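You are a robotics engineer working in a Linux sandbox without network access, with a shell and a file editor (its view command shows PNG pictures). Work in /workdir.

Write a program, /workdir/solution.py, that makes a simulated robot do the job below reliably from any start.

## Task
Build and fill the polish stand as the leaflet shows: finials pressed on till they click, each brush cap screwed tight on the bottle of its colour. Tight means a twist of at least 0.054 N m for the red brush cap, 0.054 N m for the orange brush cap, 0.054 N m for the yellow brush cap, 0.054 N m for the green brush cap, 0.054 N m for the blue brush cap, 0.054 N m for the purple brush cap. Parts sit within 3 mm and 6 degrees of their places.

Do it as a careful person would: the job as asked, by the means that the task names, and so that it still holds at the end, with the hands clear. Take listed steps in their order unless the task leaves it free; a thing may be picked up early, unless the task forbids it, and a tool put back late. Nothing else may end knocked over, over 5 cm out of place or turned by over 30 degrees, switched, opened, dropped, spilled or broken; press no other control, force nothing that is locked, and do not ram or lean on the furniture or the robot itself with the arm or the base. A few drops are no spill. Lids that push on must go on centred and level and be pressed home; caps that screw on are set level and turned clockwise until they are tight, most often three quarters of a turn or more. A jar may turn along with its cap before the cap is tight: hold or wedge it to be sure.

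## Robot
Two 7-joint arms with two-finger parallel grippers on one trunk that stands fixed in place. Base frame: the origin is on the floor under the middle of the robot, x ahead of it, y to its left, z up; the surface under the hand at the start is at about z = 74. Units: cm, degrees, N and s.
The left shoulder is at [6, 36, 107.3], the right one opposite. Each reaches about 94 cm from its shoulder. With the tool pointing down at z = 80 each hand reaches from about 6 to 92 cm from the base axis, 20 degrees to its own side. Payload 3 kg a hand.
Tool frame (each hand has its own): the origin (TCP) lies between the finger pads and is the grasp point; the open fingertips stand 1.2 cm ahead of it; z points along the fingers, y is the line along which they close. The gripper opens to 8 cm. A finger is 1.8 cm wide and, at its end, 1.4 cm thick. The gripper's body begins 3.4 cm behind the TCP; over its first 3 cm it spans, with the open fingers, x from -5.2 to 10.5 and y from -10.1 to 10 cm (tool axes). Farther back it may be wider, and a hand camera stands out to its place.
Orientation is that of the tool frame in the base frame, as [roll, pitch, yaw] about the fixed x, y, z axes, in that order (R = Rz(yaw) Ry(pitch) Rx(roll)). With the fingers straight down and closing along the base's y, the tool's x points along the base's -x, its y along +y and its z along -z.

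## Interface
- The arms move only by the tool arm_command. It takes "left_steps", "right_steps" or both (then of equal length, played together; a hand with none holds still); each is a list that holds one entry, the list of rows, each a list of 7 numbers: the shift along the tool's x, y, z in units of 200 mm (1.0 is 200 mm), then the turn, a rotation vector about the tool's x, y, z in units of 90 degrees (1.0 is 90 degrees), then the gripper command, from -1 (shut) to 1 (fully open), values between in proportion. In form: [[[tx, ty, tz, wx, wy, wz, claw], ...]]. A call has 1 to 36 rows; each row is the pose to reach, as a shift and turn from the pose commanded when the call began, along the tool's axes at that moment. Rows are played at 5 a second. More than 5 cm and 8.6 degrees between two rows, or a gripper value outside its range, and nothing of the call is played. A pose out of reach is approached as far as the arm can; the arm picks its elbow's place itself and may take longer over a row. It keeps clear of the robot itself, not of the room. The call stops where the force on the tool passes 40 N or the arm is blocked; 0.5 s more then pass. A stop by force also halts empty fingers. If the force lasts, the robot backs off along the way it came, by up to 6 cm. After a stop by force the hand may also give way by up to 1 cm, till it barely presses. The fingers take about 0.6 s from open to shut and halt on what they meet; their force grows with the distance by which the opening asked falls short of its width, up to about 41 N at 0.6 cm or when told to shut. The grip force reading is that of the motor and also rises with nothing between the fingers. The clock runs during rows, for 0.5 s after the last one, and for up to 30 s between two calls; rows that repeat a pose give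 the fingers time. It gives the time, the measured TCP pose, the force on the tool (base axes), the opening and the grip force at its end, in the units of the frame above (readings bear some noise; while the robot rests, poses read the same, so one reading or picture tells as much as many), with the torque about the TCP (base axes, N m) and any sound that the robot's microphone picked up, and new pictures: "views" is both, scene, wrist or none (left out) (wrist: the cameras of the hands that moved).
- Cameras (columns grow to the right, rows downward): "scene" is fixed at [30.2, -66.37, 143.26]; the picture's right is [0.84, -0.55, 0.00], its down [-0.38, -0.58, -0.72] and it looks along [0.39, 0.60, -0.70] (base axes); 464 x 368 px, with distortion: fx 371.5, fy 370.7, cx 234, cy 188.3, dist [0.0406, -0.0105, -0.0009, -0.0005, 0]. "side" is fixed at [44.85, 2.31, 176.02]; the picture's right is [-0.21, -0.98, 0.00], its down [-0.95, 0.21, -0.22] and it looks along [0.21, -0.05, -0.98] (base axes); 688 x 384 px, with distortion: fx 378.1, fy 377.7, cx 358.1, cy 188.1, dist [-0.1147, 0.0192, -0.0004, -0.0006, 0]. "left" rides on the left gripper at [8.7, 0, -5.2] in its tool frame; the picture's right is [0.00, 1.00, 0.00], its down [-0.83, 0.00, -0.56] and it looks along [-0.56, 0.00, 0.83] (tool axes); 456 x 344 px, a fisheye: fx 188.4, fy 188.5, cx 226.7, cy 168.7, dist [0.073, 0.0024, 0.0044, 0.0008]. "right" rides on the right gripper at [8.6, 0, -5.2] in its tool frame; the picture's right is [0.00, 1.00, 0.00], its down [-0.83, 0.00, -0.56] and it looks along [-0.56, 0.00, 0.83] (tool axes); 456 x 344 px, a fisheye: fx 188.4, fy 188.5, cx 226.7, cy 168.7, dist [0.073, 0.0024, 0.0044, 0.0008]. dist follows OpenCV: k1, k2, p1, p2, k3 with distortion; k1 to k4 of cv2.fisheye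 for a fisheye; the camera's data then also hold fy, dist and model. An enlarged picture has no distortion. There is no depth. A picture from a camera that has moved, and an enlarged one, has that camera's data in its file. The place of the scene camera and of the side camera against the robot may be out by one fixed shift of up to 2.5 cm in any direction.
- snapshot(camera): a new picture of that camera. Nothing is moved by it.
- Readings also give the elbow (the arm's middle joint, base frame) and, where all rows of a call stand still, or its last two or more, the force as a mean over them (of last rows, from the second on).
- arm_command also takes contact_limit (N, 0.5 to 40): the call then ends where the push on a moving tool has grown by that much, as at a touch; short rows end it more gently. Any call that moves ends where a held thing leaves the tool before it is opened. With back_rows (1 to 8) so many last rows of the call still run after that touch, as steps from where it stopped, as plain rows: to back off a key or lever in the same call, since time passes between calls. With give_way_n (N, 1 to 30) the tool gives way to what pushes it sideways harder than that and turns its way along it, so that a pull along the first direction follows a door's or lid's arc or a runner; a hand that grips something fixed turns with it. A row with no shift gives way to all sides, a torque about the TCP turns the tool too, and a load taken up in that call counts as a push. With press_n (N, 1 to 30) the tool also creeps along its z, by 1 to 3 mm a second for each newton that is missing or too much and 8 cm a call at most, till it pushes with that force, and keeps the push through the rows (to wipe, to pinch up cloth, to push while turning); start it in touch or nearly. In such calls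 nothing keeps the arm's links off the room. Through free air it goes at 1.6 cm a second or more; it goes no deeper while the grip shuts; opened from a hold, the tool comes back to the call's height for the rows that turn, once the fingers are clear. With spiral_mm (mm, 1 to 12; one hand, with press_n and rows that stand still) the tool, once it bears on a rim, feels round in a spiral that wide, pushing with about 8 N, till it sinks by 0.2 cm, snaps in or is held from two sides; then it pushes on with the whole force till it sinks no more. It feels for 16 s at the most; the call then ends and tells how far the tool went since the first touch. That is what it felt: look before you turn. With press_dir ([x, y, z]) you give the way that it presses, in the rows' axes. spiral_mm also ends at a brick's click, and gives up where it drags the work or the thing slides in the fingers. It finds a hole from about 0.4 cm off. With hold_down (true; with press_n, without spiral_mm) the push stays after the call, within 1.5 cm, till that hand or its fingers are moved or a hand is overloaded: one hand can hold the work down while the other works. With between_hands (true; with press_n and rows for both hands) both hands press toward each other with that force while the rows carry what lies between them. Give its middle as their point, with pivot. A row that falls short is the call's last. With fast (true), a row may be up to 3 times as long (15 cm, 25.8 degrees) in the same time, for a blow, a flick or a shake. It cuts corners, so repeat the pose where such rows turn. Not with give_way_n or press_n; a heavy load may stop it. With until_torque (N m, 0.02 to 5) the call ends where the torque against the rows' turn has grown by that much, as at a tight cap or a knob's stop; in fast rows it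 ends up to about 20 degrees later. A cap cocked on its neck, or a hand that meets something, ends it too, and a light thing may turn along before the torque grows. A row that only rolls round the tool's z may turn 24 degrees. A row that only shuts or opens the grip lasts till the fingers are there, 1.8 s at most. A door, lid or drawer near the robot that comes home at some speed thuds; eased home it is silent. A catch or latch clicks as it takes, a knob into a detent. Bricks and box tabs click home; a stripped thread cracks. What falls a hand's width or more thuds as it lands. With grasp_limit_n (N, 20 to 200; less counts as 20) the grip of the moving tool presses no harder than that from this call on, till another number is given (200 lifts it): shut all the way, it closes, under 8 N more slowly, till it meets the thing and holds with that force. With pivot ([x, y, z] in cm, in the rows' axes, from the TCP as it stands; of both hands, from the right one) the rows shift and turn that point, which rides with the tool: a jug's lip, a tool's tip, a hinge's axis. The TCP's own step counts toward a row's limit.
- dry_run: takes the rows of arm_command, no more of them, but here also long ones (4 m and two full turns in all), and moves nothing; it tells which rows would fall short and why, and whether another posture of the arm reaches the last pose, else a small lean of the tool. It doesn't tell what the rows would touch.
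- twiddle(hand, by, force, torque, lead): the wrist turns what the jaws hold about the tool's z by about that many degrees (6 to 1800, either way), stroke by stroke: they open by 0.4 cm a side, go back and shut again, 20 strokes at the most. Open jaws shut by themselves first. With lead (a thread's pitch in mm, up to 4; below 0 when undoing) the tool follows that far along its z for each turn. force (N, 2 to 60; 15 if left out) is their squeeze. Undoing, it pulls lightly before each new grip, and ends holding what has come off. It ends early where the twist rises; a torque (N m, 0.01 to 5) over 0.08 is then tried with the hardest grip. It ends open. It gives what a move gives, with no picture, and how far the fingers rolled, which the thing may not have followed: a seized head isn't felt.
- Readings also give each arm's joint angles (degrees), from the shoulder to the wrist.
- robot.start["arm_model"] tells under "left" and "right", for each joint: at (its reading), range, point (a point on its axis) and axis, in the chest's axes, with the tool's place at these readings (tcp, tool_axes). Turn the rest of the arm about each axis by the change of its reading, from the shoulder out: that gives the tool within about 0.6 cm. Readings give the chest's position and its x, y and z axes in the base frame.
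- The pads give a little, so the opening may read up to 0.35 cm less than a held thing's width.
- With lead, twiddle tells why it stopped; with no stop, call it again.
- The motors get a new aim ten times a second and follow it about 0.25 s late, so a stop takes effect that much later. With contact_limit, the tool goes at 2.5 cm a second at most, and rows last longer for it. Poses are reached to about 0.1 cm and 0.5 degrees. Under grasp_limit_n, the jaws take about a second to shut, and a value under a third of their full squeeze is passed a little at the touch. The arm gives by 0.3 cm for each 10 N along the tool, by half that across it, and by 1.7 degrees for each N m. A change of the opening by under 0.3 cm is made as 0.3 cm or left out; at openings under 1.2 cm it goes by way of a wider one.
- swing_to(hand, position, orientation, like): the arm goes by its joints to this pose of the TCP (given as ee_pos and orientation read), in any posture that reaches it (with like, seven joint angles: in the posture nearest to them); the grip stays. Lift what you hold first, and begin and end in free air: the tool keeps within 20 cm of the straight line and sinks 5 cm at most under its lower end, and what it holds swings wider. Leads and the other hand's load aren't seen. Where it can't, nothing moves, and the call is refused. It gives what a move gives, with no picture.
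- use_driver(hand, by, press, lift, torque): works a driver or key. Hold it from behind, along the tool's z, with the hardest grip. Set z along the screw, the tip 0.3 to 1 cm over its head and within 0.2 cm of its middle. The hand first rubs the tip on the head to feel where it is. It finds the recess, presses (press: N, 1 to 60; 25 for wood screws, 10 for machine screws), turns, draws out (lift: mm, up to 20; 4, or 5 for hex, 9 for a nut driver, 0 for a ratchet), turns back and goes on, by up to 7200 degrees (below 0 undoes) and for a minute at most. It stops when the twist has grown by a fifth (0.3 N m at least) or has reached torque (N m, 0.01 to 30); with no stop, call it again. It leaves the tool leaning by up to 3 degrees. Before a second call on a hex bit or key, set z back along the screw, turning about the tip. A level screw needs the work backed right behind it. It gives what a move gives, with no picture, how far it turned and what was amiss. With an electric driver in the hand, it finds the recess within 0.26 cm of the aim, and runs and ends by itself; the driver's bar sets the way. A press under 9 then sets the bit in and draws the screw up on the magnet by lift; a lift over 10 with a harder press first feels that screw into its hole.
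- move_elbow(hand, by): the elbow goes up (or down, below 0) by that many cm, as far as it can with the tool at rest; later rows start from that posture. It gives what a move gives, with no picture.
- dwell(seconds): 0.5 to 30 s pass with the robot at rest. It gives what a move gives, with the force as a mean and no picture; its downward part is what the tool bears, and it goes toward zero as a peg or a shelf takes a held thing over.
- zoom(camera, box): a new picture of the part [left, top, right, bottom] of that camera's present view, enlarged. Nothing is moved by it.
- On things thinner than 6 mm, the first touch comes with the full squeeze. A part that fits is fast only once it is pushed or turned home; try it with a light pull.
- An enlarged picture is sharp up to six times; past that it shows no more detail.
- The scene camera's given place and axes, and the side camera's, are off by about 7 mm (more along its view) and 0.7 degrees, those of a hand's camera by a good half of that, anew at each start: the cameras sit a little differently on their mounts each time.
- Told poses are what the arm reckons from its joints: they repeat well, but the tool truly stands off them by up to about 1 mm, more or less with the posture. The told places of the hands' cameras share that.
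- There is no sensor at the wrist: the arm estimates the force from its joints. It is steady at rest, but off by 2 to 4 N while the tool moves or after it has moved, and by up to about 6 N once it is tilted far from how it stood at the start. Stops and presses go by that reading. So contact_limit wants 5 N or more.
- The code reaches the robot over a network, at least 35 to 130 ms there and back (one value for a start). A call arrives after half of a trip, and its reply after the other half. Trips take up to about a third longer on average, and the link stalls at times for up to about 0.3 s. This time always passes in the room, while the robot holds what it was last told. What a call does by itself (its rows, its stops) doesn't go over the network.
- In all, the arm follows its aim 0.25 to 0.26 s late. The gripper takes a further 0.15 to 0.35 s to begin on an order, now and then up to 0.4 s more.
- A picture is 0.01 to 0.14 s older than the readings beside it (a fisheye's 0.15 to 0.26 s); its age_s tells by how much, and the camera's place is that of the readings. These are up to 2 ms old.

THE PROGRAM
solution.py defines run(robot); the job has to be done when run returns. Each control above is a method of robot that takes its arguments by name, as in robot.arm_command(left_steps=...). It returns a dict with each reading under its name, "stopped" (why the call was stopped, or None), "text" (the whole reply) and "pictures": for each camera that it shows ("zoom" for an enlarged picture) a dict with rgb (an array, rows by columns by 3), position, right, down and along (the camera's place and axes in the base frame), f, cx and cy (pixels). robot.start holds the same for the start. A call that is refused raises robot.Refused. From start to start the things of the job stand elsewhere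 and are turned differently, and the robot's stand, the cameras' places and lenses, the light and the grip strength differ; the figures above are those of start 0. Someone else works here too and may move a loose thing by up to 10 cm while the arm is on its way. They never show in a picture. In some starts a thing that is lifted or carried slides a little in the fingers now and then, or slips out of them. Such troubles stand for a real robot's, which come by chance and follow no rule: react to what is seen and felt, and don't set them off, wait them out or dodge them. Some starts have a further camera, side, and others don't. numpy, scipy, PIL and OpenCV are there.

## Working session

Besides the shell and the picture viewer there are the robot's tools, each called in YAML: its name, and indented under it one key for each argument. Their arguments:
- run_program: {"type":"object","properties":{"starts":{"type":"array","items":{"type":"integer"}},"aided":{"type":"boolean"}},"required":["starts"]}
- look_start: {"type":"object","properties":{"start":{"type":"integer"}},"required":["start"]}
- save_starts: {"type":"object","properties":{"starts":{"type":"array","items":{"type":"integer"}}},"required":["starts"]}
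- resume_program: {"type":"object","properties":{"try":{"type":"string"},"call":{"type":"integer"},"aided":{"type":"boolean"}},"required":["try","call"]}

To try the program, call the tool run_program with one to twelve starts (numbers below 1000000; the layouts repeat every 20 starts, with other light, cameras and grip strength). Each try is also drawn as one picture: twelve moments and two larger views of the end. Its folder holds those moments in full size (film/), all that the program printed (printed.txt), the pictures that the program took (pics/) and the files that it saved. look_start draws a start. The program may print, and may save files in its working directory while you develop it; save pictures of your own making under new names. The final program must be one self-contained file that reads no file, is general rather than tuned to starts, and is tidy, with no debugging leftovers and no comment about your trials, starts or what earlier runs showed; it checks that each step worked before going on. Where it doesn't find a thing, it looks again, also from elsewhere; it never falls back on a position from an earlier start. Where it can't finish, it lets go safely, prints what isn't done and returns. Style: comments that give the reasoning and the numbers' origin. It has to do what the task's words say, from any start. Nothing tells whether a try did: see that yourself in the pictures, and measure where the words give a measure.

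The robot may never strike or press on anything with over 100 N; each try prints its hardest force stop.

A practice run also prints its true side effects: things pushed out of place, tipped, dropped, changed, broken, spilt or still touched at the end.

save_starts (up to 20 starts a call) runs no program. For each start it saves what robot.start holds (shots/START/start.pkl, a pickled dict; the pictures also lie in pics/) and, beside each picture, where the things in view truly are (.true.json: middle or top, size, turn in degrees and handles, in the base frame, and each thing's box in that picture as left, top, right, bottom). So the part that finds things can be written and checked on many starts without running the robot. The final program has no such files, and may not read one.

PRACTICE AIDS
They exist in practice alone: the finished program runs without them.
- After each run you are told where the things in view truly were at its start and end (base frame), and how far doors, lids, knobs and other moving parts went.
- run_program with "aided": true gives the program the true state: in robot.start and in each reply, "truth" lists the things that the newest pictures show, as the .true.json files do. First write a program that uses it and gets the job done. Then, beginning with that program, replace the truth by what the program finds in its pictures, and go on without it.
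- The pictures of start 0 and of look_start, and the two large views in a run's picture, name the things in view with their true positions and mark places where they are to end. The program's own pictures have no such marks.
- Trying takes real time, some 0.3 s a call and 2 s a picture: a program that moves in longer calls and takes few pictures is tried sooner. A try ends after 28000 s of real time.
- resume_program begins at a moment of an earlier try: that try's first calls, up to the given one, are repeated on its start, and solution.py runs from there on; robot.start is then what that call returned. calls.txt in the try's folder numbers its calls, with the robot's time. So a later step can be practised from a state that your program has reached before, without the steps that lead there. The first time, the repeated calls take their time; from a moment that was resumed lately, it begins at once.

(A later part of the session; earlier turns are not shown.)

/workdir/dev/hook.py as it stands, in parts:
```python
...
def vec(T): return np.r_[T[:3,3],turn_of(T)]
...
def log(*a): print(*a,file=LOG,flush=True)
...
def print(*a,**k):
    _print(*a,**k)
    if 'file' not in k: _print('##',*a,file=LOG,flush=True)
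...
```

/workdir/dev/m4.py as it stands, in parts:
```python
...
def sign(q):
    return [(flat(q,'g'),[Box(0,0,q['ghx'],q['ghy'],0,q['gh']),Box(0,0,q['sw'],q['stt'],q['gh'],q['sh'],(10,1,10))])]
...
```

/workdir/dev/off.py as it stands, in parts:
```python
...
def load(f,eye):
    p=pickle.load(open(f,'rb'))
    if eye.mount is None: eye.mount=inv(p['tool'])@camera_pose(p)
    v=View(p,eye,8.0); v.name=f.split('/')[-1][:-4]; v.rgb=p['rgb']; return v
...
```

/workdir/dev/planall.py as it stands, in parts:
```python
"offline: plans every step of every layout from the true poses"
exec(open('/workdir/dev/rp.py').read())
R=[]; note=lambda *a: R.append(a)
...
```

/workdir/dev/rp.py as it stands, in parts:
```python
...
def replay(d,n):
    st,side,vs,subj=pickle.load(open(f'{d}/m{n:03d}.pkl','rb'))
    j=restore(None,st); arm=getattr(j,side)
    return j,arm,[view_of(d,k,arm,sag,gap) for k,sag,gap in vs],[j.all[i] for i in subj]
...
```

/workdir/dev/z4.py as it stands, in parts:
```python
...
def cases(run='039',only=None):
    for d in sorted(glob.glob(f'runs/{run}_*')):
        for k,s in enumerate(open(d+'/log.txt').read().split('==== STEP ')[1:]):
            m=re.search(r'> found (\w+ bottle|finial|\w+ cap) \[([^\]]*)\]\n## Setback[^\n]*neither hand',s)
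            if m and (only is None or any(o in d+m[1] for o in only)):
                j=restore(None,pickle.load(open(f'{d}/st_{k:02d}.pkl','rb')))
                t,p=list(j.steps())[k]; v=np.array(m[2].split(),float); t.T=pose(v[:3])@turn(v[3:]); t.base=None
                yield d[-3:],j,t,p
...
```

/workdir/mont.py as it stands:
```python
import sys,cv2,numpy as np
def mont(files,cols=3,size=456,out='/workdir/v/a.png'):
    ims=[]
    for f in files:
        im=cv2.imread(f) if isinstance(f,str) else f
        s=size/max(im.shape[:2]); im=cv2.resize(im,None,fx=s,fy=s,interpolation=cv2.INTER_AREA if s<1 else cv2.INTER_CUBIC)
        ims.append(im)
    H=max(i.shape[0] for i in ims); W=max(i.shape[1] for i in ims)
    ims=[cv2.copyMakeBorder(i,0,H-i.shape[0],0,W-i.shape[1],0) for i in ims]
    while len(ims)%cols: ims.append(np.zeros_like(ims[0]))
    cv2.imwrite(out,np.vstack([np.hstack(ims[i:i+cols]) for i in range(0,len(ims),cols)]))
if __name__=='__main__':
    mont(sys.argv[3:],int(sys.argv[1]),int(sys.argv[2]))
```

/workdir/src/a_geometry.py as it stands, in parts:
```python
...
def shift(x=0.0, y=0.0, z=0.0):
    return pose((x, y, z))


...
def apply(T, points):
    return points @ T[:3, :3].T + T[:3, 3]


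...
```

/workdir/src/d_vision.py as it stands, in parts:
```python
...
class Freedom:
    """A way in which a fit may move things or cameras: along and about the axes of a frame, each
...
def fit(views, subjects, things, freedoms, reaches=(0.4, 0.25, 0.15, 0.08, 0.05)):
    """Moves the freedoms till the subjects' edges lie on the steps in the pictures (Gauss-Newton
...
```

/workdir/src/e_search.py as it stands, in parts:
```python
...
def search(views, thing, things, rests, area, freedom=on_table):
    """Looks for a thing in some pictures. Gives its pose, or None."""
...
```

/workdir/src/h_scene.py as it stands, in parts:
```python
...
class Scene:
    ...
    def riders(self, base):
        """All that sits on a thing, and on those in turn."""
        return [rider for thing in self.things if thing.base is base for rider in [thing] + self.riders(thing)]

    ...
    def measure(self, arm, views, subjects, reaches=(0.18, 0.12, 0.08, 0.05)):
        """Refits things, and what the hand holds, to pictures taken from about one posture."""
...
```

run_program:
  starts: [200,201,202,203,204,205,206,207,208,209,210,211]

```text
start 200: the program ran to its end; ended at 1138 s after 499 calls; force stops 0; side effects: none; picture: runs/043_start200/film.png
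truly, at the start (base frame, cm): marble slab middle [62.2, -5.0, 78.0], turned -88.0 degrees; riser block middle [74.8, -27.5, 75.7], turned -90.0 degrees; well bar middle [48.8, -33.4, 74.7], turned -88.0 degrees; well bar middle [67.7, -33.2, 74.7], turned -88.0 degrees; colour sign middle [93.0, 7.6, 82.6], turned -100.0 degrees; red polish bottle middle [66.1, 15.6, 76.3], turned -91.0 degrees; orange polish bottle middle [53.3, 10.7, 76.3], turned -63.0 degrees; yellow polish bottle middle [65.7, 30.5, 76.3], turned -117.0 degrees; green polish bottle middle [65.5, 24.6, 76.3], turned -60.0 degrees; blue polish bottle middle [48.5, 16.8, 76.3], turned -67.0 degrees; purple polish bottle middle [78.4, -2.1, 76.3], turned -92.0 degrees; brass finial middle [75.1, -6.4, 74.9], turned -79.0 degrees; brass finial middle [80.2, -23.3, 74.9], turned -62.0 degrees; red brush cap middle [76.0, 22.2, 77.8], turned -87.0 degrees; orange brush cap middle [76.6, 9.6, 77.8], turned -87.0 degrees; yellow brush cap middle [75.6, 30.6, 77.8], turned -87.0 degrees
truly, at the end (base frame, cm): marble slab middle [62.1, -5.0, 78.0], turned -88.0 degrees; riser block middle [63.3, -5.0, 77.9], turned -88.0 degrees; well bar middle [57.2, -5.1, 76.9], turned -89.0 degrees; well bar middle [63.3, -5.0, 80.3], turned -89.0 degrees; colour sign middle [68.2, -4.8, 82.8], turned -88.0 degrees; red polish bottle middle [57.0, 0.9, 78.5], turned 91.0 degrees; orange polish bottle middle [57.1, -5.1, 78.5], turned -179.0 degrees; yellow polish bottle middle [57.3, -11.1, 78.5], turned -89.0 degrees; green polish bottle middle [63.2, 1.1, 81.9], turned -178.0 degrees; blue polish bottle middle [63.3, -5.0, 81.9], turned -91.0 degrees; purple polish bottle middle [63.5, -10.9, 81.9],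 turned 1.0 degrees; brass finial middle [63.6, -14.7, 82.0], turned -62.0 degrees; brass finial middle [63.1, 4.9, 82.0], turned -30.0 degrees; red brush cap middle [57.0, 0.9, 80.2], turned 79.0 degrees; orange brush cap middle [57.1, -5.1, 80.2], turned 64.0 degrees; yellow brush cap middle [57.3, -11.1, 80.2], turned 64.0 degrees
Setback at the well bar: the well bar is not between the fingers.
The stand is built and filled.

start 201: the program ran to its end; ended at 1160 s after 503 calls; force stops 0; side effects: none; picture: runs/043_start201/film.png
truly, at the start (base frame, cm): marble slab middle [62.9, -17.1, 78.0], turned -93.0 degrees; riser block middle [74.5, -42.4, 75.7], turned -83.0 degrees; well bar middle [47.7, -39.9, 74.7], turned -85.0 degrees; well bar middle [59.2, -44.2, 74.7], turned -77.0 degrees; colour sign middle [83.3, 3.1, 82.6], turned -108.0 degrees; red polish bottle middle [63.9, 10.6, 76.3], turned -105.0 degrees; orange polish bottle middle [51.1, -2.0, 76.3], turned -100.0 degrees; yellow polish bottle middle [54.6, 15.8, 76.3], turned -116.0 degrees; green polish bottle middle [47.6, 17.1, 76.3], turned -62.0 degrees; blue polish bottle middle [57.2, -1.1, 76.3], turned -111.0 degrees; purple polish bottle middle [62.8, 1.4, 76.3], turned -112.0 degrees; brass finial middle [79.8, -21.5, 74.9], turned -69.0 degrees; brass finial middle [82.2, -13.7, 74.9], turned -92.0 degrees; red brush cap middle [73.3, 15.3, 77.8], turned -90.0 degrees; orange brush cap middle [73.4, 2.7, 77.8], turned -90.0 degrees; yellow brush cap middle [73.2, 23.7, 77.8], turned -90.0 degrees
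truly, at the end (base frame, cm): marble slab middle [62.9, -17.1, 78.0], turned -93.0 degrees; riser block middle [64.1, -17.2, 77.9], turned -94.0 degrees; well bar middle [57.9, -16.8, 76.9], turned -93.0 degrees; well bar middle [64.1, -17.1, 80.3], turned -94.0 degrees; colour sign middle [69.1, -17.4, 82.8], turned -93.0 degrees; red polish bottle middle [58.3, -10.8, 78.5], turned -93.0 degrees; orange polish bottle middle [57.9, -16.8, 78.5], turned 177.0 degrees; yellow polish bottle middle [57.6, -22.7, 78.5], turned 178.0 degrees; green polish bottle middle [64.5, -11.2, 81.9], turned -93.0 degrees; blue polish bottle middle [64.1, -17.1, 81.9], turned 177.0 degrees; purple polish bottle middle [63.8, -23.2, 81.9], turned -93.0 degrees; brass finial middle [64.7, -7.4, 82.0], turned -27.0 degrees; brass finial middle [63.6, -27.0, 82.0], turned -35.0 degrees; red brush cap middle [58.3, -10.8, 80.2], turned 74.0 degrees; orange brush cap middle [57.9, -16.8, 80.2], turned 42.0 degrees; yellow brush cap middle [57.6, -22.7, 80.2], turned 60.0 degrees
Setback at the riser: the riser is not where it was.
The stand is built and filled.

start 202: the program ran to its end; ended at 1462 s after 586 calls; force stops 0; side effects: none; picture: runs/043_start202/film.png
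truly, at the start (base frame, cm): marble slab middle [67.9, -20.0, 78.0], turned -93.0 degrees; riser block middle [78.4, -48.5, 75.7], turned -90.0 degrees; well bar middle [47.4, -37.0, 74.7], turned -93.0 degrees; well bar middle [60.5, -47.7, 74.7], turned -60.0 degrees; colour sign middle [81.3, 2.8, 82.6], turned -89.0 degrees; red polish bottle middle [65.1, -3.7, 76.3], turned -123.0 degrees; orange polish bottle middle [50.3, -7.4, 76.3], turned -122.0 degrees; yellow polish bottle middle [67.2, 18.8, 76.3], turned -69.0 degrees; green polish bottle middle [66.0, 9.4, 76.3], turned -126.0 degrees; blue polish bottle middle [49.2, 4.4, 76.3], turned -94.0 degrees; purple polish bottle middle [55.7, -1.2, 76.3], turned -63.0 degrees; brass finial middle [79.1, -17.2, 74.9], turned -115.0 degrees; brass finial middle [79.3, -22.1, 74.9], turned -89.0 degrees; red brush cap middle [74.2, 13.4, 77.8], turned -88.0 degrees; orange brush cap middle [74.6, 0.8, 77.8], turned -88.0 degrees; yellow brush cap middle [73.8, 21.8, 77.8], turned -88.0 degrees
truly, at the end (base frame, cm): marble slab middle [67.9, -20.0, 78.0], turned -93.0 degrees; riser block middle [69.1, -20.0, 77.9], turned -93.0 degrees; well bar middle [62.9, -19.8, 76.9], turned -93.0 degrees; well bar middle [69.1, -20.1, 80.3], turned -93.0 degrees; colour sign middle [74.1, -20.3, 82.8], turned -93.0 degrees; red polish bottle middle [63.2, -13.8, 78.5], turned 87.0 degrees; orange polish bottle middle [62.9, -19.8, 78.5], turned 177.0 degrees; yellow polish bottle middle [62.6, -25.8, 78.5], turned -93.0 degrees; green polish bottle middle [69.4, -14.1, 81.9], turned 177.0 degrees; blue polish bottle middle [69.1, -20.1, 81.9], turned -3.0 degrees; purple polish bottle middle [68.8, -26.1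, 81.9], turned -92.0 degrees; brass finial middle [68.6, -29.9, 82.0], turned 152.0 degrees; brass finial middle [69.5, -10.3, 82.0], turned -166.0 degrees; red brush cap middle [63.2, -13.8, 80.2], turned 45.0 degrees; orange brush cap middle [62.9, -19.8, 80.2], turned 105.0 degrees; yellow brush cap middle [62.6, -25.8, 80.2], turned 120.0 degrees
Setback at the blue bottle: the blue bottle has slipped out of the fingers.
Setback at the blue bottle: the blue bottle has slipped out of the fingers.
Setback at the blue bottle: the right hand was stopped: stopped in row 7 (right hand): the force on the tool changed by as much as was asked; the commanded pose now lies on the row's line, as far along as the tool got.
Setback at the blue bottle: the blue bottle does not sit in its place.
The stand is built and filled.

start 203: the program ran to its end; ended at 1183 s after 489 calls; force stops 0; side effects: none; picture: runs/043_start203/film.png
truly, at the start (base frame, cm): marble slab middle [61.9, -17.4, 78.0], turned -92.0 degrees; riser block middle [81.1, -43.0, 75.7], turned -73.0 degrees; well bar middle [52.1, -45.3, 74.7], turned -87.0 degrees; well bar middle [62.1, -42.9, 74.7], turned -87.0 degrees; colour sign middle [82.8, -1.3, 82.6], turned -91.0 degrees; red polish bottle middle [54.3, -1.6, 76.3], turned -65.0 degrees; orange polish bottle middle [48.7, -9.0, 76.3], turned -83.0 degrees; yellow polish bottle middle [65.8, 16.4, 76.3], turned -67.0 degrees; green polish bottle middle [54.7, 5.6, 76.3], turned -59.0 degrees; blue polish bottle middle [60.9, 7.6, 76.3], turned -76.0 degrees; purple polish bottle middle [76.2, -9.2, 76.3], turned -63.0 degrees; brass finial middle [77.1, -25.5, 74.9], turned -61.0 degrees; brass finial middle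 [78.6, -18.9, 74.9], turned -80.0 degrees; red brush cap middle [73.8, 14.6, 77.8], turned -95.0 degrees; orange brush cap middle [72.8, 2.1, 77.8], turned -95.0 degrees; yellow brush cap middle [74.5, 23.0, 77.8], turned -95.0 degrees
truly, at the end (base frame, cm): marble slab middle [61.9, -17.4, 78.0], turned -92.0 degrees; riser block middle [63.2, -17.4, 77.9], turned -92.0 degrees; well bar middle [56.9, -17.3, 76.9], turned -92.0 degrees; well bar middle [63.1, -17.4, 80.3], turned -92.0 degrees; colour sign middle [68.3, -17.6, 82.8], turned -92.0 degrees; red polish bottle middle [57.1, -11.3, 78.5], turned 179.0 degrees; orange polish bottle middle [56.9, -17.3, 78.5], turned -92.0 degrees; yellow polish bottle middle [56.7, -23.3, 78.5], turned -92.0 degrees; green polish bottle middle [63.3, -11.4, 81.9], turned -92.0 degrees; blue polish bottle middle [63.1, -17.4, 81.9], turned -94.0 degrees; purple polish bottle middle [63.0, -23.4, 81.9], turned -2.0 degrees; brass finial middle [62.8, -27.2, 82.0], turned -62.0 degrees; brass finial middle [63.4, -7.6, 82.0], turned -82.0 degrees; red brush cap middle [57.1, -11.3, 80.2], turned 83.0 degrees; orange brush cap middle [56.9, -17.3, 80.2], turned 39.0 degrees; yellow brush cap middle [56.7, -23.3, 80.2], turned 68.0 degrees
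The stand is built and filled.

start 204: the program ran to its end; ended at 1478 s after 591 calls; force stops 0; side effects: none; picture: runs/043_start204/film.png
truly, at the start (base frame, cm): marble slab middle [65.7, -17.2, 78.0], turned -97.0 degrees; riser block middle [75.3, -48.2, 75.7], turned -86.0 degrees; well bar middle [49.1, -43.1, 74.7], turned -78.0 degrees; well bar middle [61.6, -47.9, 74.7], turned -71.0 degrees; colour sign middle [83.6, 6.9, 82.6], turned -86.0 degrees; red polish bottle middle [53.7, 8.4, 76.3], turned -105.0 degrees; orange polish bottle middle [59.6, 2.6, 76.3], turned -73.0 degrees; yellow polish bottle middle [64.1, 10.0, 76.3], turned -86.0 degrees; green polish bottle middle [48.0, 8.5, 76.3], turned -110.0 degrees; blue polish bottle middle [59.8, 8.4, 76.3], turned -85.0 degrees; purple polish bottle middle [65.5, 5.0, 76.3], turned -110.0 degrees; brass finial middle [69.1, -33.2, 74.9], turned -122.0 degrees; brass finial middle [76.9, -33.3, 74.9], turned -79.0 degrees; red brush cap middle [75.3, 15.5, 77.8], turned -95.0 degrees; orange brush cap middle [74.2, 3.0, 77.8], turned -95.0 degrees; yellow brush cap middle [76.0, 23.9, 77.8], turned -95.0 degrees
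truly, at the end (base frame, cm): marble slab middle [65.7, -17.2, 78.0], turned -97.0 degrees; riser block middle [66.9, -17.3, 77.9], turned -97.0 degrees; well bar middle [66.9, -17.3, 80.3], turned -98.0 degrees; well bar middle [60.7, -16.6, 76.9], turned -97.0 degrees; colour sign middle [72.0, -17.9, 82.8], turned -97.0 degrees; red polish bottle middle [61.5, -10.6, 78.5], turned 173.0 degrees; orange polish bottle middle [60.8, -16.5, 78.5], turned -7.0 degrees; yellow polish bottle middle [60.0, -22.6, 78.5], turned 174.0 degrees; green polish bottle middle [67.7, -11.4, 81.9], turned 173.0 degrees; blue polish bottle middle [66.9, -17.4, 81.9], turned -9.0 degrees; purple polish bottle middle [66.2, -23.3, 81.9], turned 173.0 degrees; brass finial middle [68.1, -7.6, 82.0], turned -129.0 degrees; brass finial middle [65.7, -27.0, 82.0], turned -51.0 degrees; red brush cap middle [61.5, -10.6, 80.2], turned 62.0 degrees; orange brush cap middle [60.8, -16.5, 80.2], turned 108.0 degrees; yellow brush cap middle [60.0, -22.6, 80.2], turned 93.0 degrees
Setback at the yellow bottle: the yellow bottle has slipped out of the fingers.
Setback at the yellow cap: the yellow cap does not go in.
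The stand is built and filled.

start 205: the program ran to its end; ended at 1306 s after 539 calls; force stops 0; side effects: none; picture: runs/043_start205/film.png
truly, at the start (base frame, cm): marble slab middle [68.5, -19.4, 78.0], turned -91.0 degrees; riser block middle [78.6, -48.1, 75.7], turned -92.0 degrees; well bar middle [50.3, -42.0, 74.7], turned -74.0 degrees; well bar middle [65.2, -49.6, 74.7], turned -81.0 degrees; colour sign middle [82.5, 7.1, 82.6], turned -101.0 degrees; red polish bottle middle [64.6, 6.7, 76.3], turned -103.0 degrees; orange polish bottle middle [50.2, -11.9, 76.3], turned -107.0 degrees; yellow polish bottle middle [64.1, 18.8, 76.3], turned -79.0 degrees; green polish bottle middle [56.8, 13.1, 76.3], turned -72.0 degrees; blue polish bottle middle [49.4, -1.0, 76.3], turned -59.0 degrees; purple polish bottle middle [55.5, -10.0, 76.3], turned -53.0 degrees; brass finial middle [81.5, -18.6, 74.9], turned -92.0 degrees; brass finial middle [80.8, -30.3, 74.9], turned -124.0 degrees; red brush cap middle [74.3, 13.3, 77.8], turned -92.0 degrees; orange brush cap middle [73.7, 0.7, 77.8], turned -92.0 degrees; yellow brush cap middle [74.6, 21.6, 77.8], turned -92.0 degrees
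truly, at the end (base frame, cm): marble slab middle [68.5, -19.4, 78.0], turned -91.0 degrees; riser block middle [69.7, -19.4, 77.9], turned -91.0 degrees; well bar middle [63.5, -19.3, 76.9], turned -91.0 degrees; well bar middle [69.7, -19.5, 80.3], turned -91.0 degrees; colour sign middle [74.7, -19.5, 82.8], turned -91.0 degrees; red polish bottle middle [63.6, -13.4, 78.5], turned -91.0 degrees; orange polish bottle middle [63.5, -19.3, 78.5], turned 179.0 degrees; yellow polish bottle middle [63.3, -25.3, 78.5], turned -93.0 degrees; green polish bottle middle [69.8, -13.5, 81.9], turned -91.0 degrees; blue polish bottle middle [69.7, -19.5, 81.9], turned -93.0 degrees; purple polish bottle middle [69.5, -25.5, 81.9], turned -3.0 degrees; brass finial middle [69.5, -29.2, 82.0], turned -168.0 degrees; brass finial middle [69.9, -9.6, 82.0], turned -95.0 degrees; red brush cap middle [63.6, -13.4, 80.2], turned 56.0 degrees; orange brush cap middle [63.5, -19.3, 80.2], turned 119.0 degrees; yellow brush cap middle [63.3, -25.3, 80.2], turned 113.0 degrees
Setback at the green bottle: the green bottle has slipped out of the fingers.
Setback at the green bottle: the green bottle does not sit in its place.
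Setback at the blue bottle: the blue bottle is not where it was.
The stand is built and filled.

start 206: the program ran to its end; ended at 1263 s after 529 calls; force stops 0; side effects: none; picture: runs/043_start206/film.png
truly, at the start (base frame, cm): marble slab middle [67.2, -17.1, 78.0], turned -84.0 degrees; riser block middle [78.8, -42.5, 75.7], turned -92.0 degrees; well bar middle [57.2, -49.7, 74.7], turned -85.0 degrees; well bar middle [69.6, -50.3, 74.7], turned -94.0 degrees; colour sign middle [88.6, 2.3, 82.6], turned -74.0 degrees; red polish bottle middle [67.1, 11.2, 76.3], turned -85.0 degrees; orange polish bottle middle [51.1, -6.0, 76.3], turned -100.0 degrees; yellow polish bottle middle [66.5, 6.2, 76.3], turned -118.0 degrees; green polish bottle middle [49.7, 12.0, 76.3], turned -71.0 degrees; blue polish bottle middle [50.7, 1.9, 76.3], turned -117.0 degrees; purple polish bottle middle [60.1, 3.6, 76.3], turned -90.0 degrees; brass finial middle [80.0, -8.5, 74.9], turned -94.0 degrees; brass finial middle [82.8, -17.8, 74.9], turned -125.0 degrees; red brush cap middle [76.3, 12.9, 77.8], turned -89.0 degrees; orange brush cap middle [76.5, 0.3, 77.8], turned -89.0 degrees; yellow brush cap middle [76.2, 21.3, 77.8], turned -89.0 degrees
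truly, at the end (base frame, cm): marble slab middle [67.2, -17.1, 78.0], turned -84.0 degrees; riser block middle [68.4, -17.0, 77.9], turned -84.0 degrees; well bar middle [62.2, -17.7, 76.9], turned -84.0 degrees; well bar middle [68.4, -17.0, 80.3], turned -84.0 degrees; colour sign middle [73.4, -16.5, 82.8], turned -84.0 degrees; red polish bottle middle [61.6, -11.7, 78.5], turned -174.0 degrees; orange polish bottle middle [62.2, -17.6, 78.5], turned -174.0 degrees; yellow polish bottle middle [62.8, -23.6, 78.5], turned -173.0 degrees; green polish bottle middle [67.8, -11.0, 81.9], turned -84.0 degrees; blue polish bottle middle [68.4, -17.0, 81.9], turned -86.0 degrees; purple polish bottle middle [69.0, -22.9, 81.9], turned -84.0 degrees; brass finial middle [69.4, -26.7, 82.0], turned -158.0 degrees; brass finial middle [67.4, -7.2, 82.0], turned -88.0 degrees; red brush cap middle [61.6, -11.7, 80.2], turned 83.0 degrees; orange brush cap middle [62.2, -17.6, 80.2], turned 53.0 degrees; yellow brush cap middle [62.8, -23.6, 80.2], turned 98.0 degrees
Setback at the green bottle: the green bottle has slipped out of the fingers.
Setback at the red bottle: the red bottle does not sit in its place.
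The stand is built and filled.

start 207: the program ran to its end; ended at 1182 s after 489 calls; force stops 0; side effects: none; picture: runs/043_start207/film.png
truly, at the start (base frame, cm): marble slab middle [68.5, -18.1, 78.0], turned -98.0 degrees; riser block middle [80.7, -45.4, 75.7], turned -84.0 degrees; well bar middle [52.4, -47.6, 74.7], turned -101.0 degrees; well bar middle [64.0, -44.4, 74.7], turned -102.0 degrees; colour sign middle [84.9, 3.9, 82.6], turned -100.0 degrees; red polish bottle middle [54.3, 2.9, 76.3], turned -127.0 degrees; orange polish bottle middle [63.9, 6.0, 76.3], turned -92.0 degrees; yellow polish bottle middle [67.2, 10.7, 76.3], turned -93.0 degrees; green polish bottle middle [58.1, 20.4, 76.3], turned -59.0 degrees; blue polish bottle middle [60.2, 11.5, 76.3], turned -67.0 degrees; purple polish bottle middle [53.6, -7.4, 76.3], turned -95.0 degrees; brass finial middle [80.5, -18.1, 74.9], turned -97.0 degrees; brass finial middle [81.6, -29.9, 74.9], turned -90.0 degrees; red brush cap middle [75.3, 17.6, 77.8], turned -95.0 degrees; orange brush cap middle [74.2, 5.0, 77.8], turned -95.0 degrees; yellow brush cap middle [76.1, 25.9, 77.8], turned -95.0 degrees
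truly, at the end (base frame, cm): marble slab middle [68.5, -18.1, 78.0], turned -98.0 degrees; riser block middle [69.7, -18.3, 77.9], turned 82.0 degrees; well bar middle [63.5, -17.4, 76.9], turned -98.0 degrees; well bar middle [69.7, -18.2, 80.3], turned -98.0 degrees; colour sign middle [74.6, -19.0, 82.8], turned -98.0 degrees; red polish bottle middle [64.3, -11.4, 78.5], turned 172.0 degrees; orange polish bottle middle [63.5, -17.4, 78.5], turned -98.0 degrees; yellow polish bottle middle [62.7, -23.3, 78.5], turned -97.0 degrees; green polish bottle middle [70.5, -12.3, 81.9], turned -98.0 degrees; blue polish bottle middle [69.7, -18.2, 81.9], turned -98.0 degrees; purple polish bottle middle [68.9, -24.2, 81.9], turned -98.0 degrees; brass finial middle [71.0, -8.5, 82.0], turned -162.0 degrees; brass finial middle [68.3, -28.0, 82.0], turned -67.0 degrees; red brush cap middle [64.3, -11.4, 80.2], turned 77.0 degrees; orange brush cap middle [63.5, -17.4, 80.2], turned 92.0 degrees; yellow brush cap middle [62.7, -23.3, 80.2], turned 77.0 degrees
The stand is built and filled.

start 208: the program ran to its end; ended at 1173 s after 507 calls; force stops 0; side effects: none; picture: runs/043_start208/film.png
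truly, at the start (base frame, cm): marble slab middle [64.2, -27.9, 78.0], turned -66.0 degrees; riser block middle [83.4, -51.7, 75.7], turned -93.0 degrees; well bar middle [56.6, -59.3, 74.7], turned -92.0 degrees; well bar middle [70.3, -56.3, 74.7], turned -71.0 degrees; colour sign middle [94.9, -17.8, 82.6], turned -111.0 degrees; red polish bottle middle [53.9, -3.6, 76.3], turned -67.0 degrees; orange polish bottle middle [58.5, -10.2, 76.3], turned -98.0 degrees; yellow polish bottle middle [66.1, 0.3, 76.3], turned -61.0 degrees; green polish bottle middle [63.1, 10.8, 76.3], turned -57.0 degrees; blue polish bottle middle [54.2, 1.5, 76.3], turned -77.0 degrees; purple polish bottle middle [67.2, -9.4, 76.3], turned -113.0 degrees; brass finial middle [84.0, -20.5, 74.9], turned -97.0 degrees; brass finial middle [83.5, -30.8, 74.9], turned -110.0 degrees; red brush cap middle [74.6, 7.8, 77.8], turned -95.0 degrees; orange brush cap middle [73.5, -4.7, 77.8], turned -95.0 degrees; yellow brush cap middle [75.3, 16.2, 77.8], turned -95.0 degrees
truly, at the end (base frame, cm): marble slab middle [64.2, -27.9, 78.0], turned -66.0 degrees; riser block middle [65.2, -27.5, 77.9], turned -66.0 degrees; well bar middle [59.6, -30.0, 76.9], turned -66.0 degrees; well bar middle [65.3, -27.5, 80.3], turned -66.0 degrees; colour sign middle [69.9, -25.5, 82.8], turned -66.0 degrees; red polish bottle middle [57.2, -24.5, 78.5], turned -156.0 degrees; orange polish bottle middle [59.6, -30.0, 78.5], turned -156.0 degrees; yellow polish bottle middle [62.0, -35.4, 78.5], turned -66.0 degrees; green polish bottle middle [62.8, -22.0, 81.9], turned -66.0 degrees; blue polish bottle middle [65.3, -27.5, 81.9], turned -156.0 degrees; purple polish bottle middle [67.7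, -32.9, 81.9], turned -66.0 degrees; brass finial middle [69.3, -36.4, 82.0], turned -89.0 degrees; brass finial middle [61.3, -18.5, 82.0], turned -11.0 degrees; red brush cap middle [57.2, -24.5, 80.2], turned 80.0 degrees; orange brush cap middle [59.6, -30.0, 80.2], turned 64.0 degrees; yellow brush cap middle [62.0, -35.4, 80.2], turned 49.0 degrees
The stand is built and filled.

start 209: the program ran to its end; ended at 1256 s after 532 calls; force stops 0; side effects: none; picture: runs/043_start209/film.png
truly, at the start (base frame, cm): marble slab middle [63.0, -18.3, 78.0], turned -108.0 degrees; riser block middle [78.3, -45.2, 75.7], turned -91.0 degrees; well bar middle [53.9, -48.4, 74.7], turned -91.0 degrees; well bar middle [70.8, -49.2, 74.7], turned -89.0 degrees; colour sign middle [86.4, -0.2, 82.6], turned -87.0 degrees; red polish bottle middle [78.4, -3.2, 76.3], turned -128.0 degrees; orange polish bottle middle [59.1, 1.6, 76.3], turned -119.0 degrees; yellow polish bottle middle [65.4, 17.0, 76.3], turned -68.0 degrees; green polish bottle middle [54.6, 11.2, 76.3], turned -86.0 degrees; blue polish bottle middle [46.1, 4.5, 76.3], turned -97.0 degrees; purple polish bottle middle [63.7, -0.8, 76.3], turned -94.0 degrees; brass finial middle [78.1, -8.3, 74.9], turned -80.0 degrees; brass finial middle [71.5, -34.5, 74.9], turned -102.0 degrees; red brush cap middle [74.2, 15.8, 77.8], turned -83.0 degrees; orange brush cap middle [75.7, 3.3, 77.8], turned -83.0 degrees; yellow brush cap middle [73.2, 24.2, 77.8], turned -83.0 degrees
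truly, at the end (base frame, cm): marble slab middle [63.0, -18.3, 78.0], turned -108.0 degrees; riser block middle [64.1, -18.7, 77.9], turned -108.0 degrees; well bar middle [58.2, -16.8, 76.9], turned -109.0 degrees; well bar middle [64.1, -18.7, 80.3], turned -109.0 degrees; colour sign middle [68.8, -20.3, 82.8], turned -108.0 degrees; red polish bottle middle [60.1, -11.1, 78.5], turned 161.0 degrees; orange polish bottle middle [58.2, -16.7, 78.5], turned -18.0 degrees; yellow polish bottle middle [56.2, -22.4, 78.5], turned -108.0 degrees; green polish bottle middle [66.0, -13.0, 81.9], turned -108.0 degrees; blue polish bottle middle [64.1, -18.7, 81.9], turned -108.0 degrees; purple polish bottle middle [62.2, -24.3, 81.9], turned -109.0 degrees; brass finial middle [61.0, -28.0, 82.0], turned -66.0 degrees; brass finial middle [67.2, -9.4, 82.0], turned -62.0 degrees; red brush cap middle [60.1, -11.1, 80.2], turned 63.0 degrees; orange brush cap middle [58.2, -16.7, 80.2], turned 94.0 degrees; yellow brush cap middle [56.2, -22.4, 80.2], turned 94.0 degrees
Setback at the finial: the finial has slipped out of the fingers.
The stand is built and filled.

start 210: the program ran to its end; ended at 1266 s after 536 calls; force stops 0; side effects: none; picture: runs/043_start210/film.png
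truly, at the start (base frame, cm): marble slab middle [66.7, 1.5, 78.0], turned -97.0 degrees; riser block middle [77.7, -29.0, 75.7], turned -94.0 degrees; well bar middle [48.1, -21.6, 74.7], turned -102.0 degrees; well bar middle [64.4, -28.1, 74.7], turned -103.0 degrees; colour sign middle [91.7, 19.7, 82.6], turned -117.0 degrees; red polish bottle middle [54.9, 28.8, 76.3], turned -98.0 degrees; orange polish bottle middle [51.0, 21.4, 76.3], turned -113.0 degrees; yellow polish bottle middle [54.3, 38.9, 76.3], turned -91.0 degrees; green polish bottle middle [50.1, 27.7, 76.3], turned -118.0 degrees; blue polish bottle middle [59.1, 18.7, 76.3], turned -60.0 degrees; purple polish bottle middle [68.0, 17.7, 76.3], turned -103.0 degrees; brass finial middle [80.6, 1.9, 74.9], turned -94.0 degrees; brass finial middle [71.8, -13.9, 74.9], turned -91.0 degrees; red brush cap middle [74.4, 31.3, 77.8], turned -92.0 degrees; orange brush cap middle [74.0, 18.7, 77.8], turned -92.0 degrees; yellow brush cap middle [74.7, 39.7, 77.8], turned -92.0 degrees
truly, at the end (base frame, cm): marble slab middle [66.7, 1.5, 78.0], turned -97.0 degrees; riser block middle [67.9, 1.3, 77.9], turned -97.0 degrees; well bar middle [61.7, 2.1, 76.9], turned -97.0 degrees; well bar middle [67.9, 1.3, 80.3], turned -97.0 degrees; colour sign middle [72.6, 0.8, 82.8], turned -97.0 degrees; red polish bottle middle [62.5, 8.1, 78.5], turned -97.0 degrees; orange polish bottle middle [61.7, 2.1, 78.5], turned -97.0 degrees; yellow polish bottle middle [61.0, -3.9, 78.5], turned -96.0 degrees; green polish bottle middle [68.6, 7.3, 81.9], turned -7.0 degrees; blue polish bottle middle [67.9, 1.3, 81.9], turned -99.0 degrees; purple polish bottle middle [67.2, -4.6, 81.9], turned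 173.0 degrees; brass finial middle [69.0, 11.1, 82.0], turned -25.0 degrees; brass finial middle [66.7, -8.4, 82.0], turned -113.0 degrees; red brush cap middle [62.5, 8.1, 80.2], turned 96.0 degrees; orange brush cap middle [61.7, 2.1, 80.2], turned 81.0 degrees; yellow brush cap middle [61.0, -3.9, 80.2], turned 82.0 degrees
Setback at the riser: the riser has slipped out of the fingers.
Setback at the green bottle: the green bottle has slipped out of the fingers.
Setback at the green bottle: the green bottle does not sit in its place.
The stand is built and filled.

start 211: the program ran to its end; ended at 1853 s after 738 calls; force stops 0; side effects: none; picture: runs/043_start211/film.png
truly, at the start (base frame, cm): marble slab middle [67.7, -17.2, 78.0], turned -91.0 degrees; riser block middle [82.0, -40.7, 75.7], turned -86.0 degrees; well bar middle [46.9, -40.5, 74.7], turned -123.0 degrees; well bar middle [68.3, -44.7, 74.7], turned -100.0 degrees; colour sign middle [84.7, 7.1, 82.6], turned -98.0 degrees; red polish bottle middle [54.2, 10.6, 76.3], turned -86.0 degrees; orange polish bottle middle [48.6, -1.0, 76.3], turned -95.0 degrees; yellow polish bottle middle [67.2, 16.9, 76.3], turned -86.0 degrees; green polish bottle middle [60.9, 13.2, 76.3], turned -102.0 degrees; blue polish bottle middle [55.6, 2.6, 76.3], turned -115.0 degrees; purple polish bottle middle [64.7, 3.9, 76.3], turned -91.0 degrees; brass finial middle [78.9, -15.4, 74.9], turned -117.0 degrees; brass finial middle [82.4, -25.6, 74.9], turned -96.0 degrees; red brush cap middle [74.7, 14.4, 77.8], turned -82.0 degrees; orange brush cap middle [76.4, 1.9, 77.8], turned -82.0 degrees; yellow brush cap middle [73.5, 22.7, 77.8], turned -82.0 degrees
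truly, at the end (base frame, cm): marble slab middle [67.7, -17.2, 78.0], turned -91.0 degrees; riser block middle [69.0, -17.2, 77.9], turned -91.0 degrees; well bar middle [62.7, -17.2, 76.9], turned -91.0 degrees; well bar middle [68.9, -17.2, 80.3], turned -91.0 degrees; colour sign middle [73.9, -17.3, 82.8], turned -91.0 degrees; red polish bottle middle [62.8, -11.1, 78.5], turned 179.0 degrees; orange polish bottle middle [62.7, -17.1, 78.5], turned 179.0 degrees; yellow polish bottle middle [62.6, -23.2, 78.5], turned -90.0 degrees; green polish bottle middle [69.0, -11.2, 81.9], turned -1.0 degrees; blue polish bottle middle [68.9, -17.2, 81.9], turned 87.0 degrees; purple polish bottle middle [68.9, -23.2, 81.9], turned -1.0 degrees; brass finial middle [68.8, -27.0, 82.0], turned 153.0 degrees; brass finial middle [69.0, -7.4, 82.0], turned -67.0 degrees; red brush cap middle [62.8, -11.1, 80.2], turned 67.0 degrees; orange brush cap middle [62.7, -17.1, 80.2], turned 82.0 degrees; yellow brush cap middle [62.6, -23.2, 80.2], turned 128.0 degrees
Setback at the green bottle: the green bottle has slipped out of the fingers.
Setback at the green bottle: the green bottle is not where it was.
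Setback at the green bottle: the green bottle does not sit in its place.
Setback at the blue bottle: the blue bottle has slipped out of the fingers.
Setback at the blue bottle: the blue bottle has slipped out of the fingers.
Setback at the blue bottle: the blue bottle has slipped out of the fingers.
Setback at the orange bottle: the orange bottle has slipped out of the fingers.
The stand is built and filled.
```

```bash
cd /workdir; cp solution.py final_043.py; cp -r src src_bak_043; cat > dev/ends.py <<'E'
import sys,glob,cv2,numpy as np
ims=[]
for d in sorted(glob.glob(f'/workdir/runs/{sys.argv[1]}_*')):
    f=max(glob.glob(d+'/pics/*_zoom.png'),key=lambda p:int(p.split('/')[-1].split('_')[0]))
    im=cv2.imread(f).astype(float); im=np.clip(im*160/np.percentile(im,75),0,255).astype(np.uint8)
    im=cv2.resize(im,(400,400),interpolation=cv2.INTER_AREA)[::-1,::-1].copy(); cv2.putText(im,d.split('start')[1],(5,22),0,.8,(0,0,255),2); ims.append(im)
while len(ims)%4: ims.append(ims[0]*0)
cv2.imwrite('/workdir/v/a.png',np.vstack([np.hstack(ims[k:k+4]) for k in range(0,len(ims),4)]))
E
python3 dev/ends.py 043; head -5 runs/043_start211/calls.txt; grep -m3 twiddle runs/043_start211/calls.txt; cat runs/043_start211/printed.txt | tail -3
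```

```text
1 3.4 s arm_command
2 6.3 s arm_command
3 6.5 s zoom
4 9.1 s arm_command
5 9.2 s zoom
537 1181.0 s twiddle
538 1193.6 s twiddle
567 1296.4 s twiddle
Setback at the blue bottle: the blue bottle has slipped out of the fingers.
Setback at the orange bottle: the orange bottle has slipped out of the fingers.
The stand is built and filled.
```

View /workdir/v/a.png

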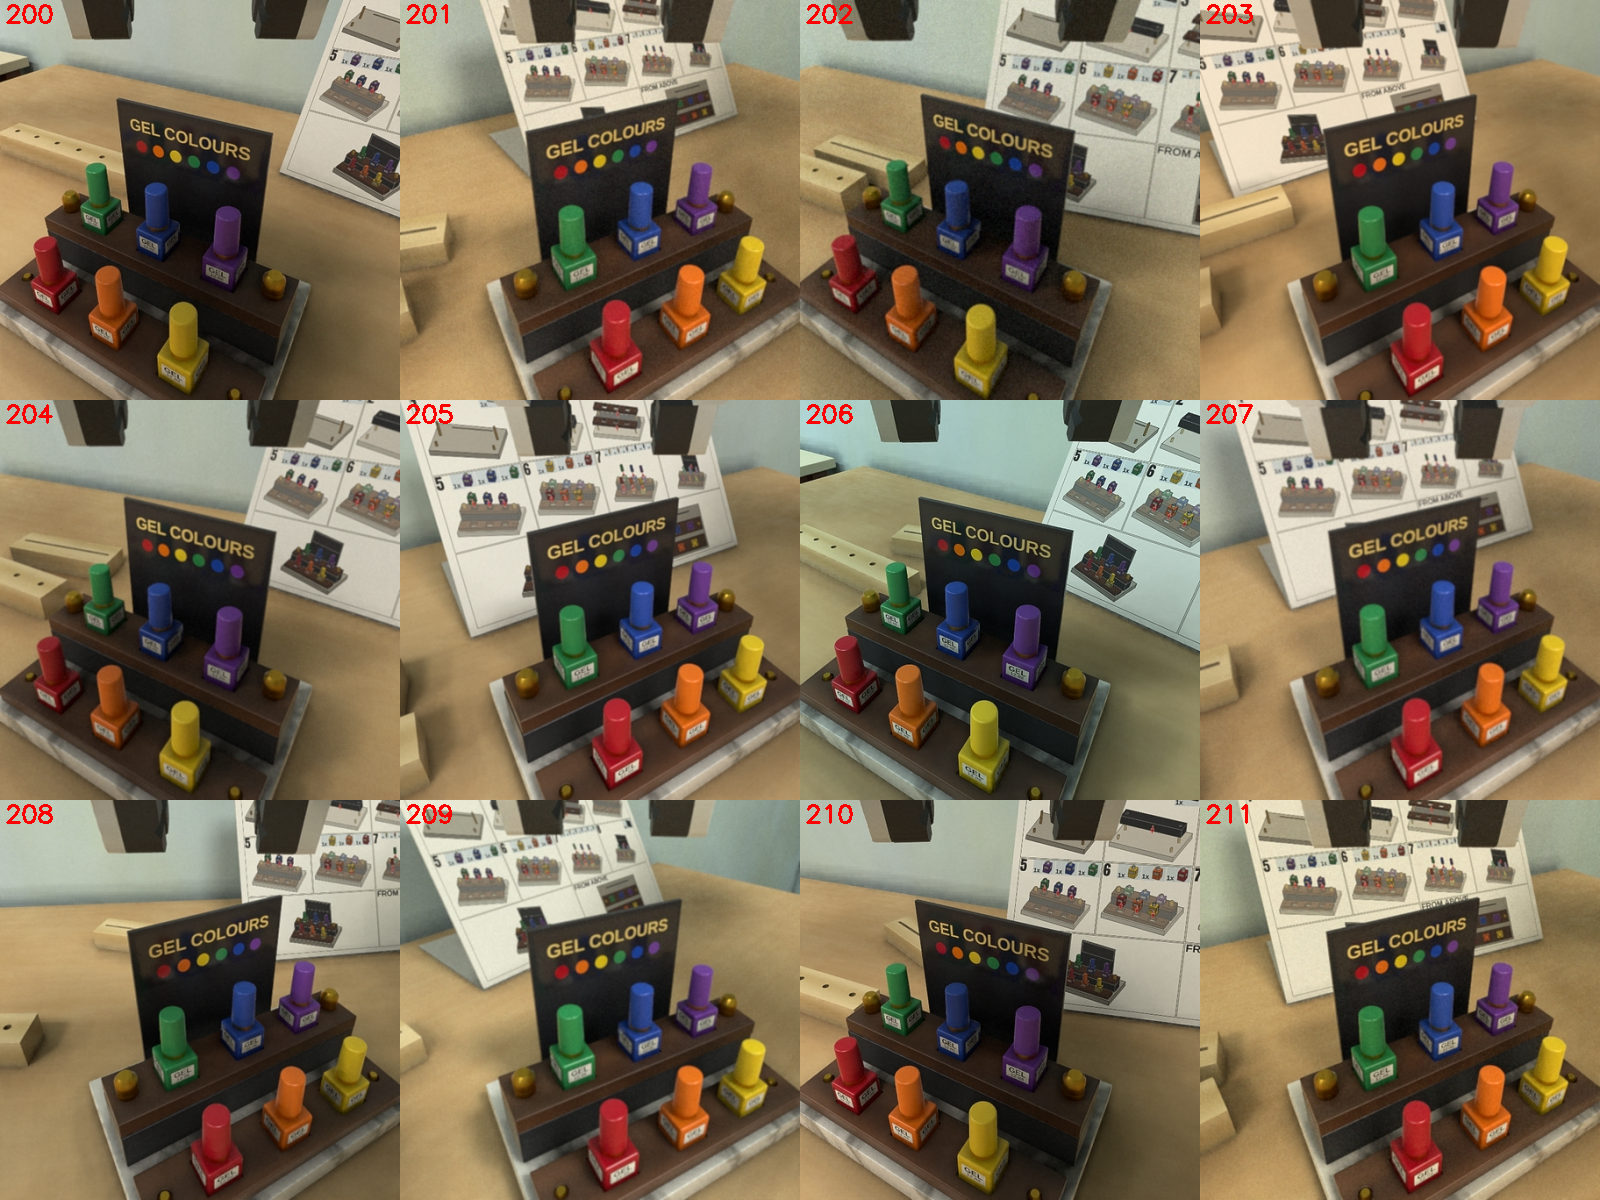

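```bash
cd /workdir; ls shots | head -3; f=$(ls shots/*/pics/*scene.true.json | head -1); python3 -c "
import json,sys
d=json.load(open('$f')); 
for t in (d if isinstance(d,list) else d.get('things',d)):
    if 'sign' in str(t) or 'slab' in str(t): print(t)
"; tail -32 runs/043_start210/calls.txt | tr '\n' ';'; cat > /tmp/v10.py <<'E'
exec(open('/workdir/dev/rp.py').read())
import re
note=lambda *a: 0
for d in sorted(glob.glob('runs/042_*'))+sorted(glob.glob('runs/041_*'))+sorted(glob.glob('runs/037_*')):
    s=open(d+'/log.txt').read().split('==== STEP ')[-1]
    m=re.search(r'measure \[(\d+)\][^\n]*\n  > seated sign ([\d.]+)',s)
    if not m: continue
    j,arm,views,subj=replay(d,int(m[1])); v=views[0]
    parts=[t for t in [j.slab]+j.riders(j.slab) if t is not j.sign]
    j.measure(arm,views,parts,(0.3,0.2,0.12,0.08)); j.measure(arm,views,parts)
    T=j.sign.T
    fr=Freedom(T@shift(z=0.8),(0.04,0.02,0.03,3,0.1,0.1),[j.sign])
    r=fit(views,[j.sign],j.things,[fr],(0.6,0.4,0.3,0.2,0.12,0.08))[j.sign]
    print(d[-3:],np.round(r,2),vec(inv(T)@j.sign.T),'middle',apply(inv(T)@j.sign.T,8.25*Z)-8.25*Z,re.findall(r'> peck (\S+)',s))
E
python3 /tmp/v10.py
```

```text
0
1
10
{'name': 'marble slab', 'centre': [62.2, -5.0, 78.0], 'size': [23.6, 16.0, 8.0], 'yaw': -88.0, 'tilt': 0, 'foot_top_z': [74.0, 82.0], 'box': [157, 152, 257, 239]}
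{'name': 'colour sign', 'centre': [93.0, 7.6, 82.6], 'size': [14.0, 0.4, 16.5], 'yaw': -100.0, 'tilt': 0, 'foot_top_z': [74.4, 90.9]}
505 1221.8 s arm_command;506 1223.2 s arm_command;507 1223.3 s dry_run;508 1223.4 s dry_run;509 1223.5 s dry_run;510 1223.6 s dry_run;511 1228.0 s arm_command;512 1228.1 s zoom;513 1228.5 s zoom;514 1228.6 s zoom;515 1228.7 s zoom;516 1236.5 s arm_command;517 1239.7 s arm_command;518 1242.1 s arm_command;519 1243.5 s arm_command;520 1244.9 s arm_command;521 1246.2 s arm_command;522 1247.7 s arm_command;523 1248.8 s arm_command;524 1251.0 s arm_command;525 1251.1 s zoom;526 1251.2 s zoom;527 1252.6 s arm_command;528 1254.8 s arm_command;529 1259.5 s arm_command;530 1260.3 s arm_command;531 1260.4 s dry_run;532 1262.3 s arm_command;533 1262.4 s zoom;534 1262.8 s zoom;535 1264.3 s arm_command;536 1265.5 s arm_command;172 [ 0.97 67.  ] [ 0.07  0.01 -0.02 -0.17  0.03  0.13] middle [ 0.08  0.03 -0.02] ['0']
173 [ 1. 67.] [-0.05  0.   -0.06 -0.29 -0.03 -0.13] middle [-0.06  0.04 -0.06] ['0']
174 [ 0.96 67.  ] [ 0.08 -0.01 -0.03 -1.03  0.03  0.1 ] middle [ 0.08  0.14 -0.03] ['0']
175 [ 1. 67.] [-0.04  0.01 -0.03 -0.09 -0.09 -0.08] middle [-0.05  0.02 -0.03] ['0']
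176 [ 0.99 67.  ] [-0.03  0.   -0.04 -0.16 -0.06 -0.1 ] middle [-0.04  0.03 -0.04] ['0']
177 [ 0.99 67.  ] [ 0.04  0.01 -0.04 -0.21  0.02  0.11] middle [ 0.04  0.04 -0.04] ['0']
178 [ 1. 67.] [-0.02  0.   -0.06 -0.16 -0.01 -0.07] middle [-0.02  0.02 -0.06] ['0']
179 [ 1. 67.] [-0.05 -0.   -0.04 -0.07 -0.03 -0.06] middle [-0.06  0.01 -0.04] ['0']
182 [ 0.97 67.  ] [-0.03  0.   -0.05 -0.15 -0.   -0.08] middle [-0.03  0.02 -0.05] ['0']
186 [ 1. 68.] [-0.05  0.   -0.05 -0.13 -0.05 -0.08] middle [-0.06  0.02 -0.05] ['0']
187 [ 0.94 67.  ] [ 0.02 -0.01 -0.03 -1.53  0.01  0.08] middle [ 0.02  0.21 -0.03] ['0']
191 [ 0.97 67.  ] [ 0.02  0.01 -0.05 -0.27  0.05  0.11] middle [ 0.03  0.04 -0.05] ['0']
160 [ 1. 67.] [-0.05 -0.02 -0.04 -1.24 -0.02 -0.06] middle [-0.06  0.16 -0.04] ['0']
161 [ 0.99 67.  ] [ 0.02  0.   -0.04 -0.34  0.06  0.11] middle [ 0.03  0.05 -0.04] ['0']
162 [ 0.61 67.  ] [-0.21  0.01  0.1   1.64 -0.21  0.09] middle [-0.24 -0.23  0.1 ] ['0', '-0.07', '0']
163 [ 0.93 67.  ] [ 0.04  0.01 -0.05 -0.34  0.04  0.14] middle [ 0.04  0.05 -0.05] ['0']
164 [ 1. 67.] [-0.03 -0.01 -0.05 -1.    0.01 -0.11] middle [-0.02  0.14 -0.05] ['0']
165 [ 0.97 67.  ] [ 0.08  0.01 -0.02  0.65 -0.    0.09] middle [ 0.08 -0.08 -0.02] ['0']
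166 [ 1. 67.] [-0.04  0.01 -0.06 -0.32 -0.04 -0.16] middle [-0.05  0.05 -0.06] ['0']
168 [ 1. 67.] [ 0.06  0.01 -0.03  0.8   0.06  0.08] middle [ 0.06 -0.1  -0.03] ['0']
169 [ 0.97 67.  ] [ 0.04  0.   -0.05 -0.31  0.05  0.1 ] middle [ 0.04  0.05 -0.05] ['0']
170 [ 0.96 67.  ] [-0.05 -0.01 -0.01 -0.03 -0.05  0.03] middle [-0.06 -0.   -0.01] ['0', '-0.07']
112 [ 1. 67.] [ 0.04  0.01 -0.03 -0.31 -0.01  0.17] middle [ 0.04  0.05 -0.03] ['0']
113 [ 0.98 66.  ] [-0.03 -0.   -0.04 -0.1  -0.01 -0.03] middle [-0.03  0.01 -0.04] ['0']
114 [ 0.96 67.  ] [ 0.16 -0.03 -0.03 -1.35  0.06  0.09] middle [ 0.16  0.17 -0.03] ['0']
115 [ 1. 67.] [-0.02  0.   -0.03 -0.16 -0.06 -0.06] middle [-0.02  0.03 -0.03] ['0']
116 [ 0.98 66.  ] [-0.03 -0.01 -0.05 -1.27 -0.06 -0.11] middle [-0.04  0.17 -0.05] ['0']
118 [ 0.96 67.  ] [-0.04  0.   -0.05 -0.09 -0.05 -0.07] middle [-0.05  0.01 -0.05] ['0']
119 [ 1. 67.] [ 0.01 -0.01 -0.07 -1.11  0.03 -0.1 ] middle [ 0.02  0.15 -0.08] ['0', '-0.07', '0.07']
120 [ 1. 66.] [ 0.02  0.   -0.05 -0.18 -0.03 -0.05] middle [ 0.02  0.03 -0.05] ['0']
122 [ 0.94 67.  ] [-0.04 -0.01 -0.05 -1.32 -0.04 -0.11] middle [-0.05  0.18 -0.05] ['0']
128 [ 1. 67.] [ 0.06  0.   -0.05 -0.13  0.07  0.11] middle [ 0.07  0.02 -0.05] ['0']
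130 [ 0.98 66.  ] [-0.03  0.02 -0.04  1.19 -0.03 -0.06] middle [-0.03 -0.15 -0.04] ['0']
```

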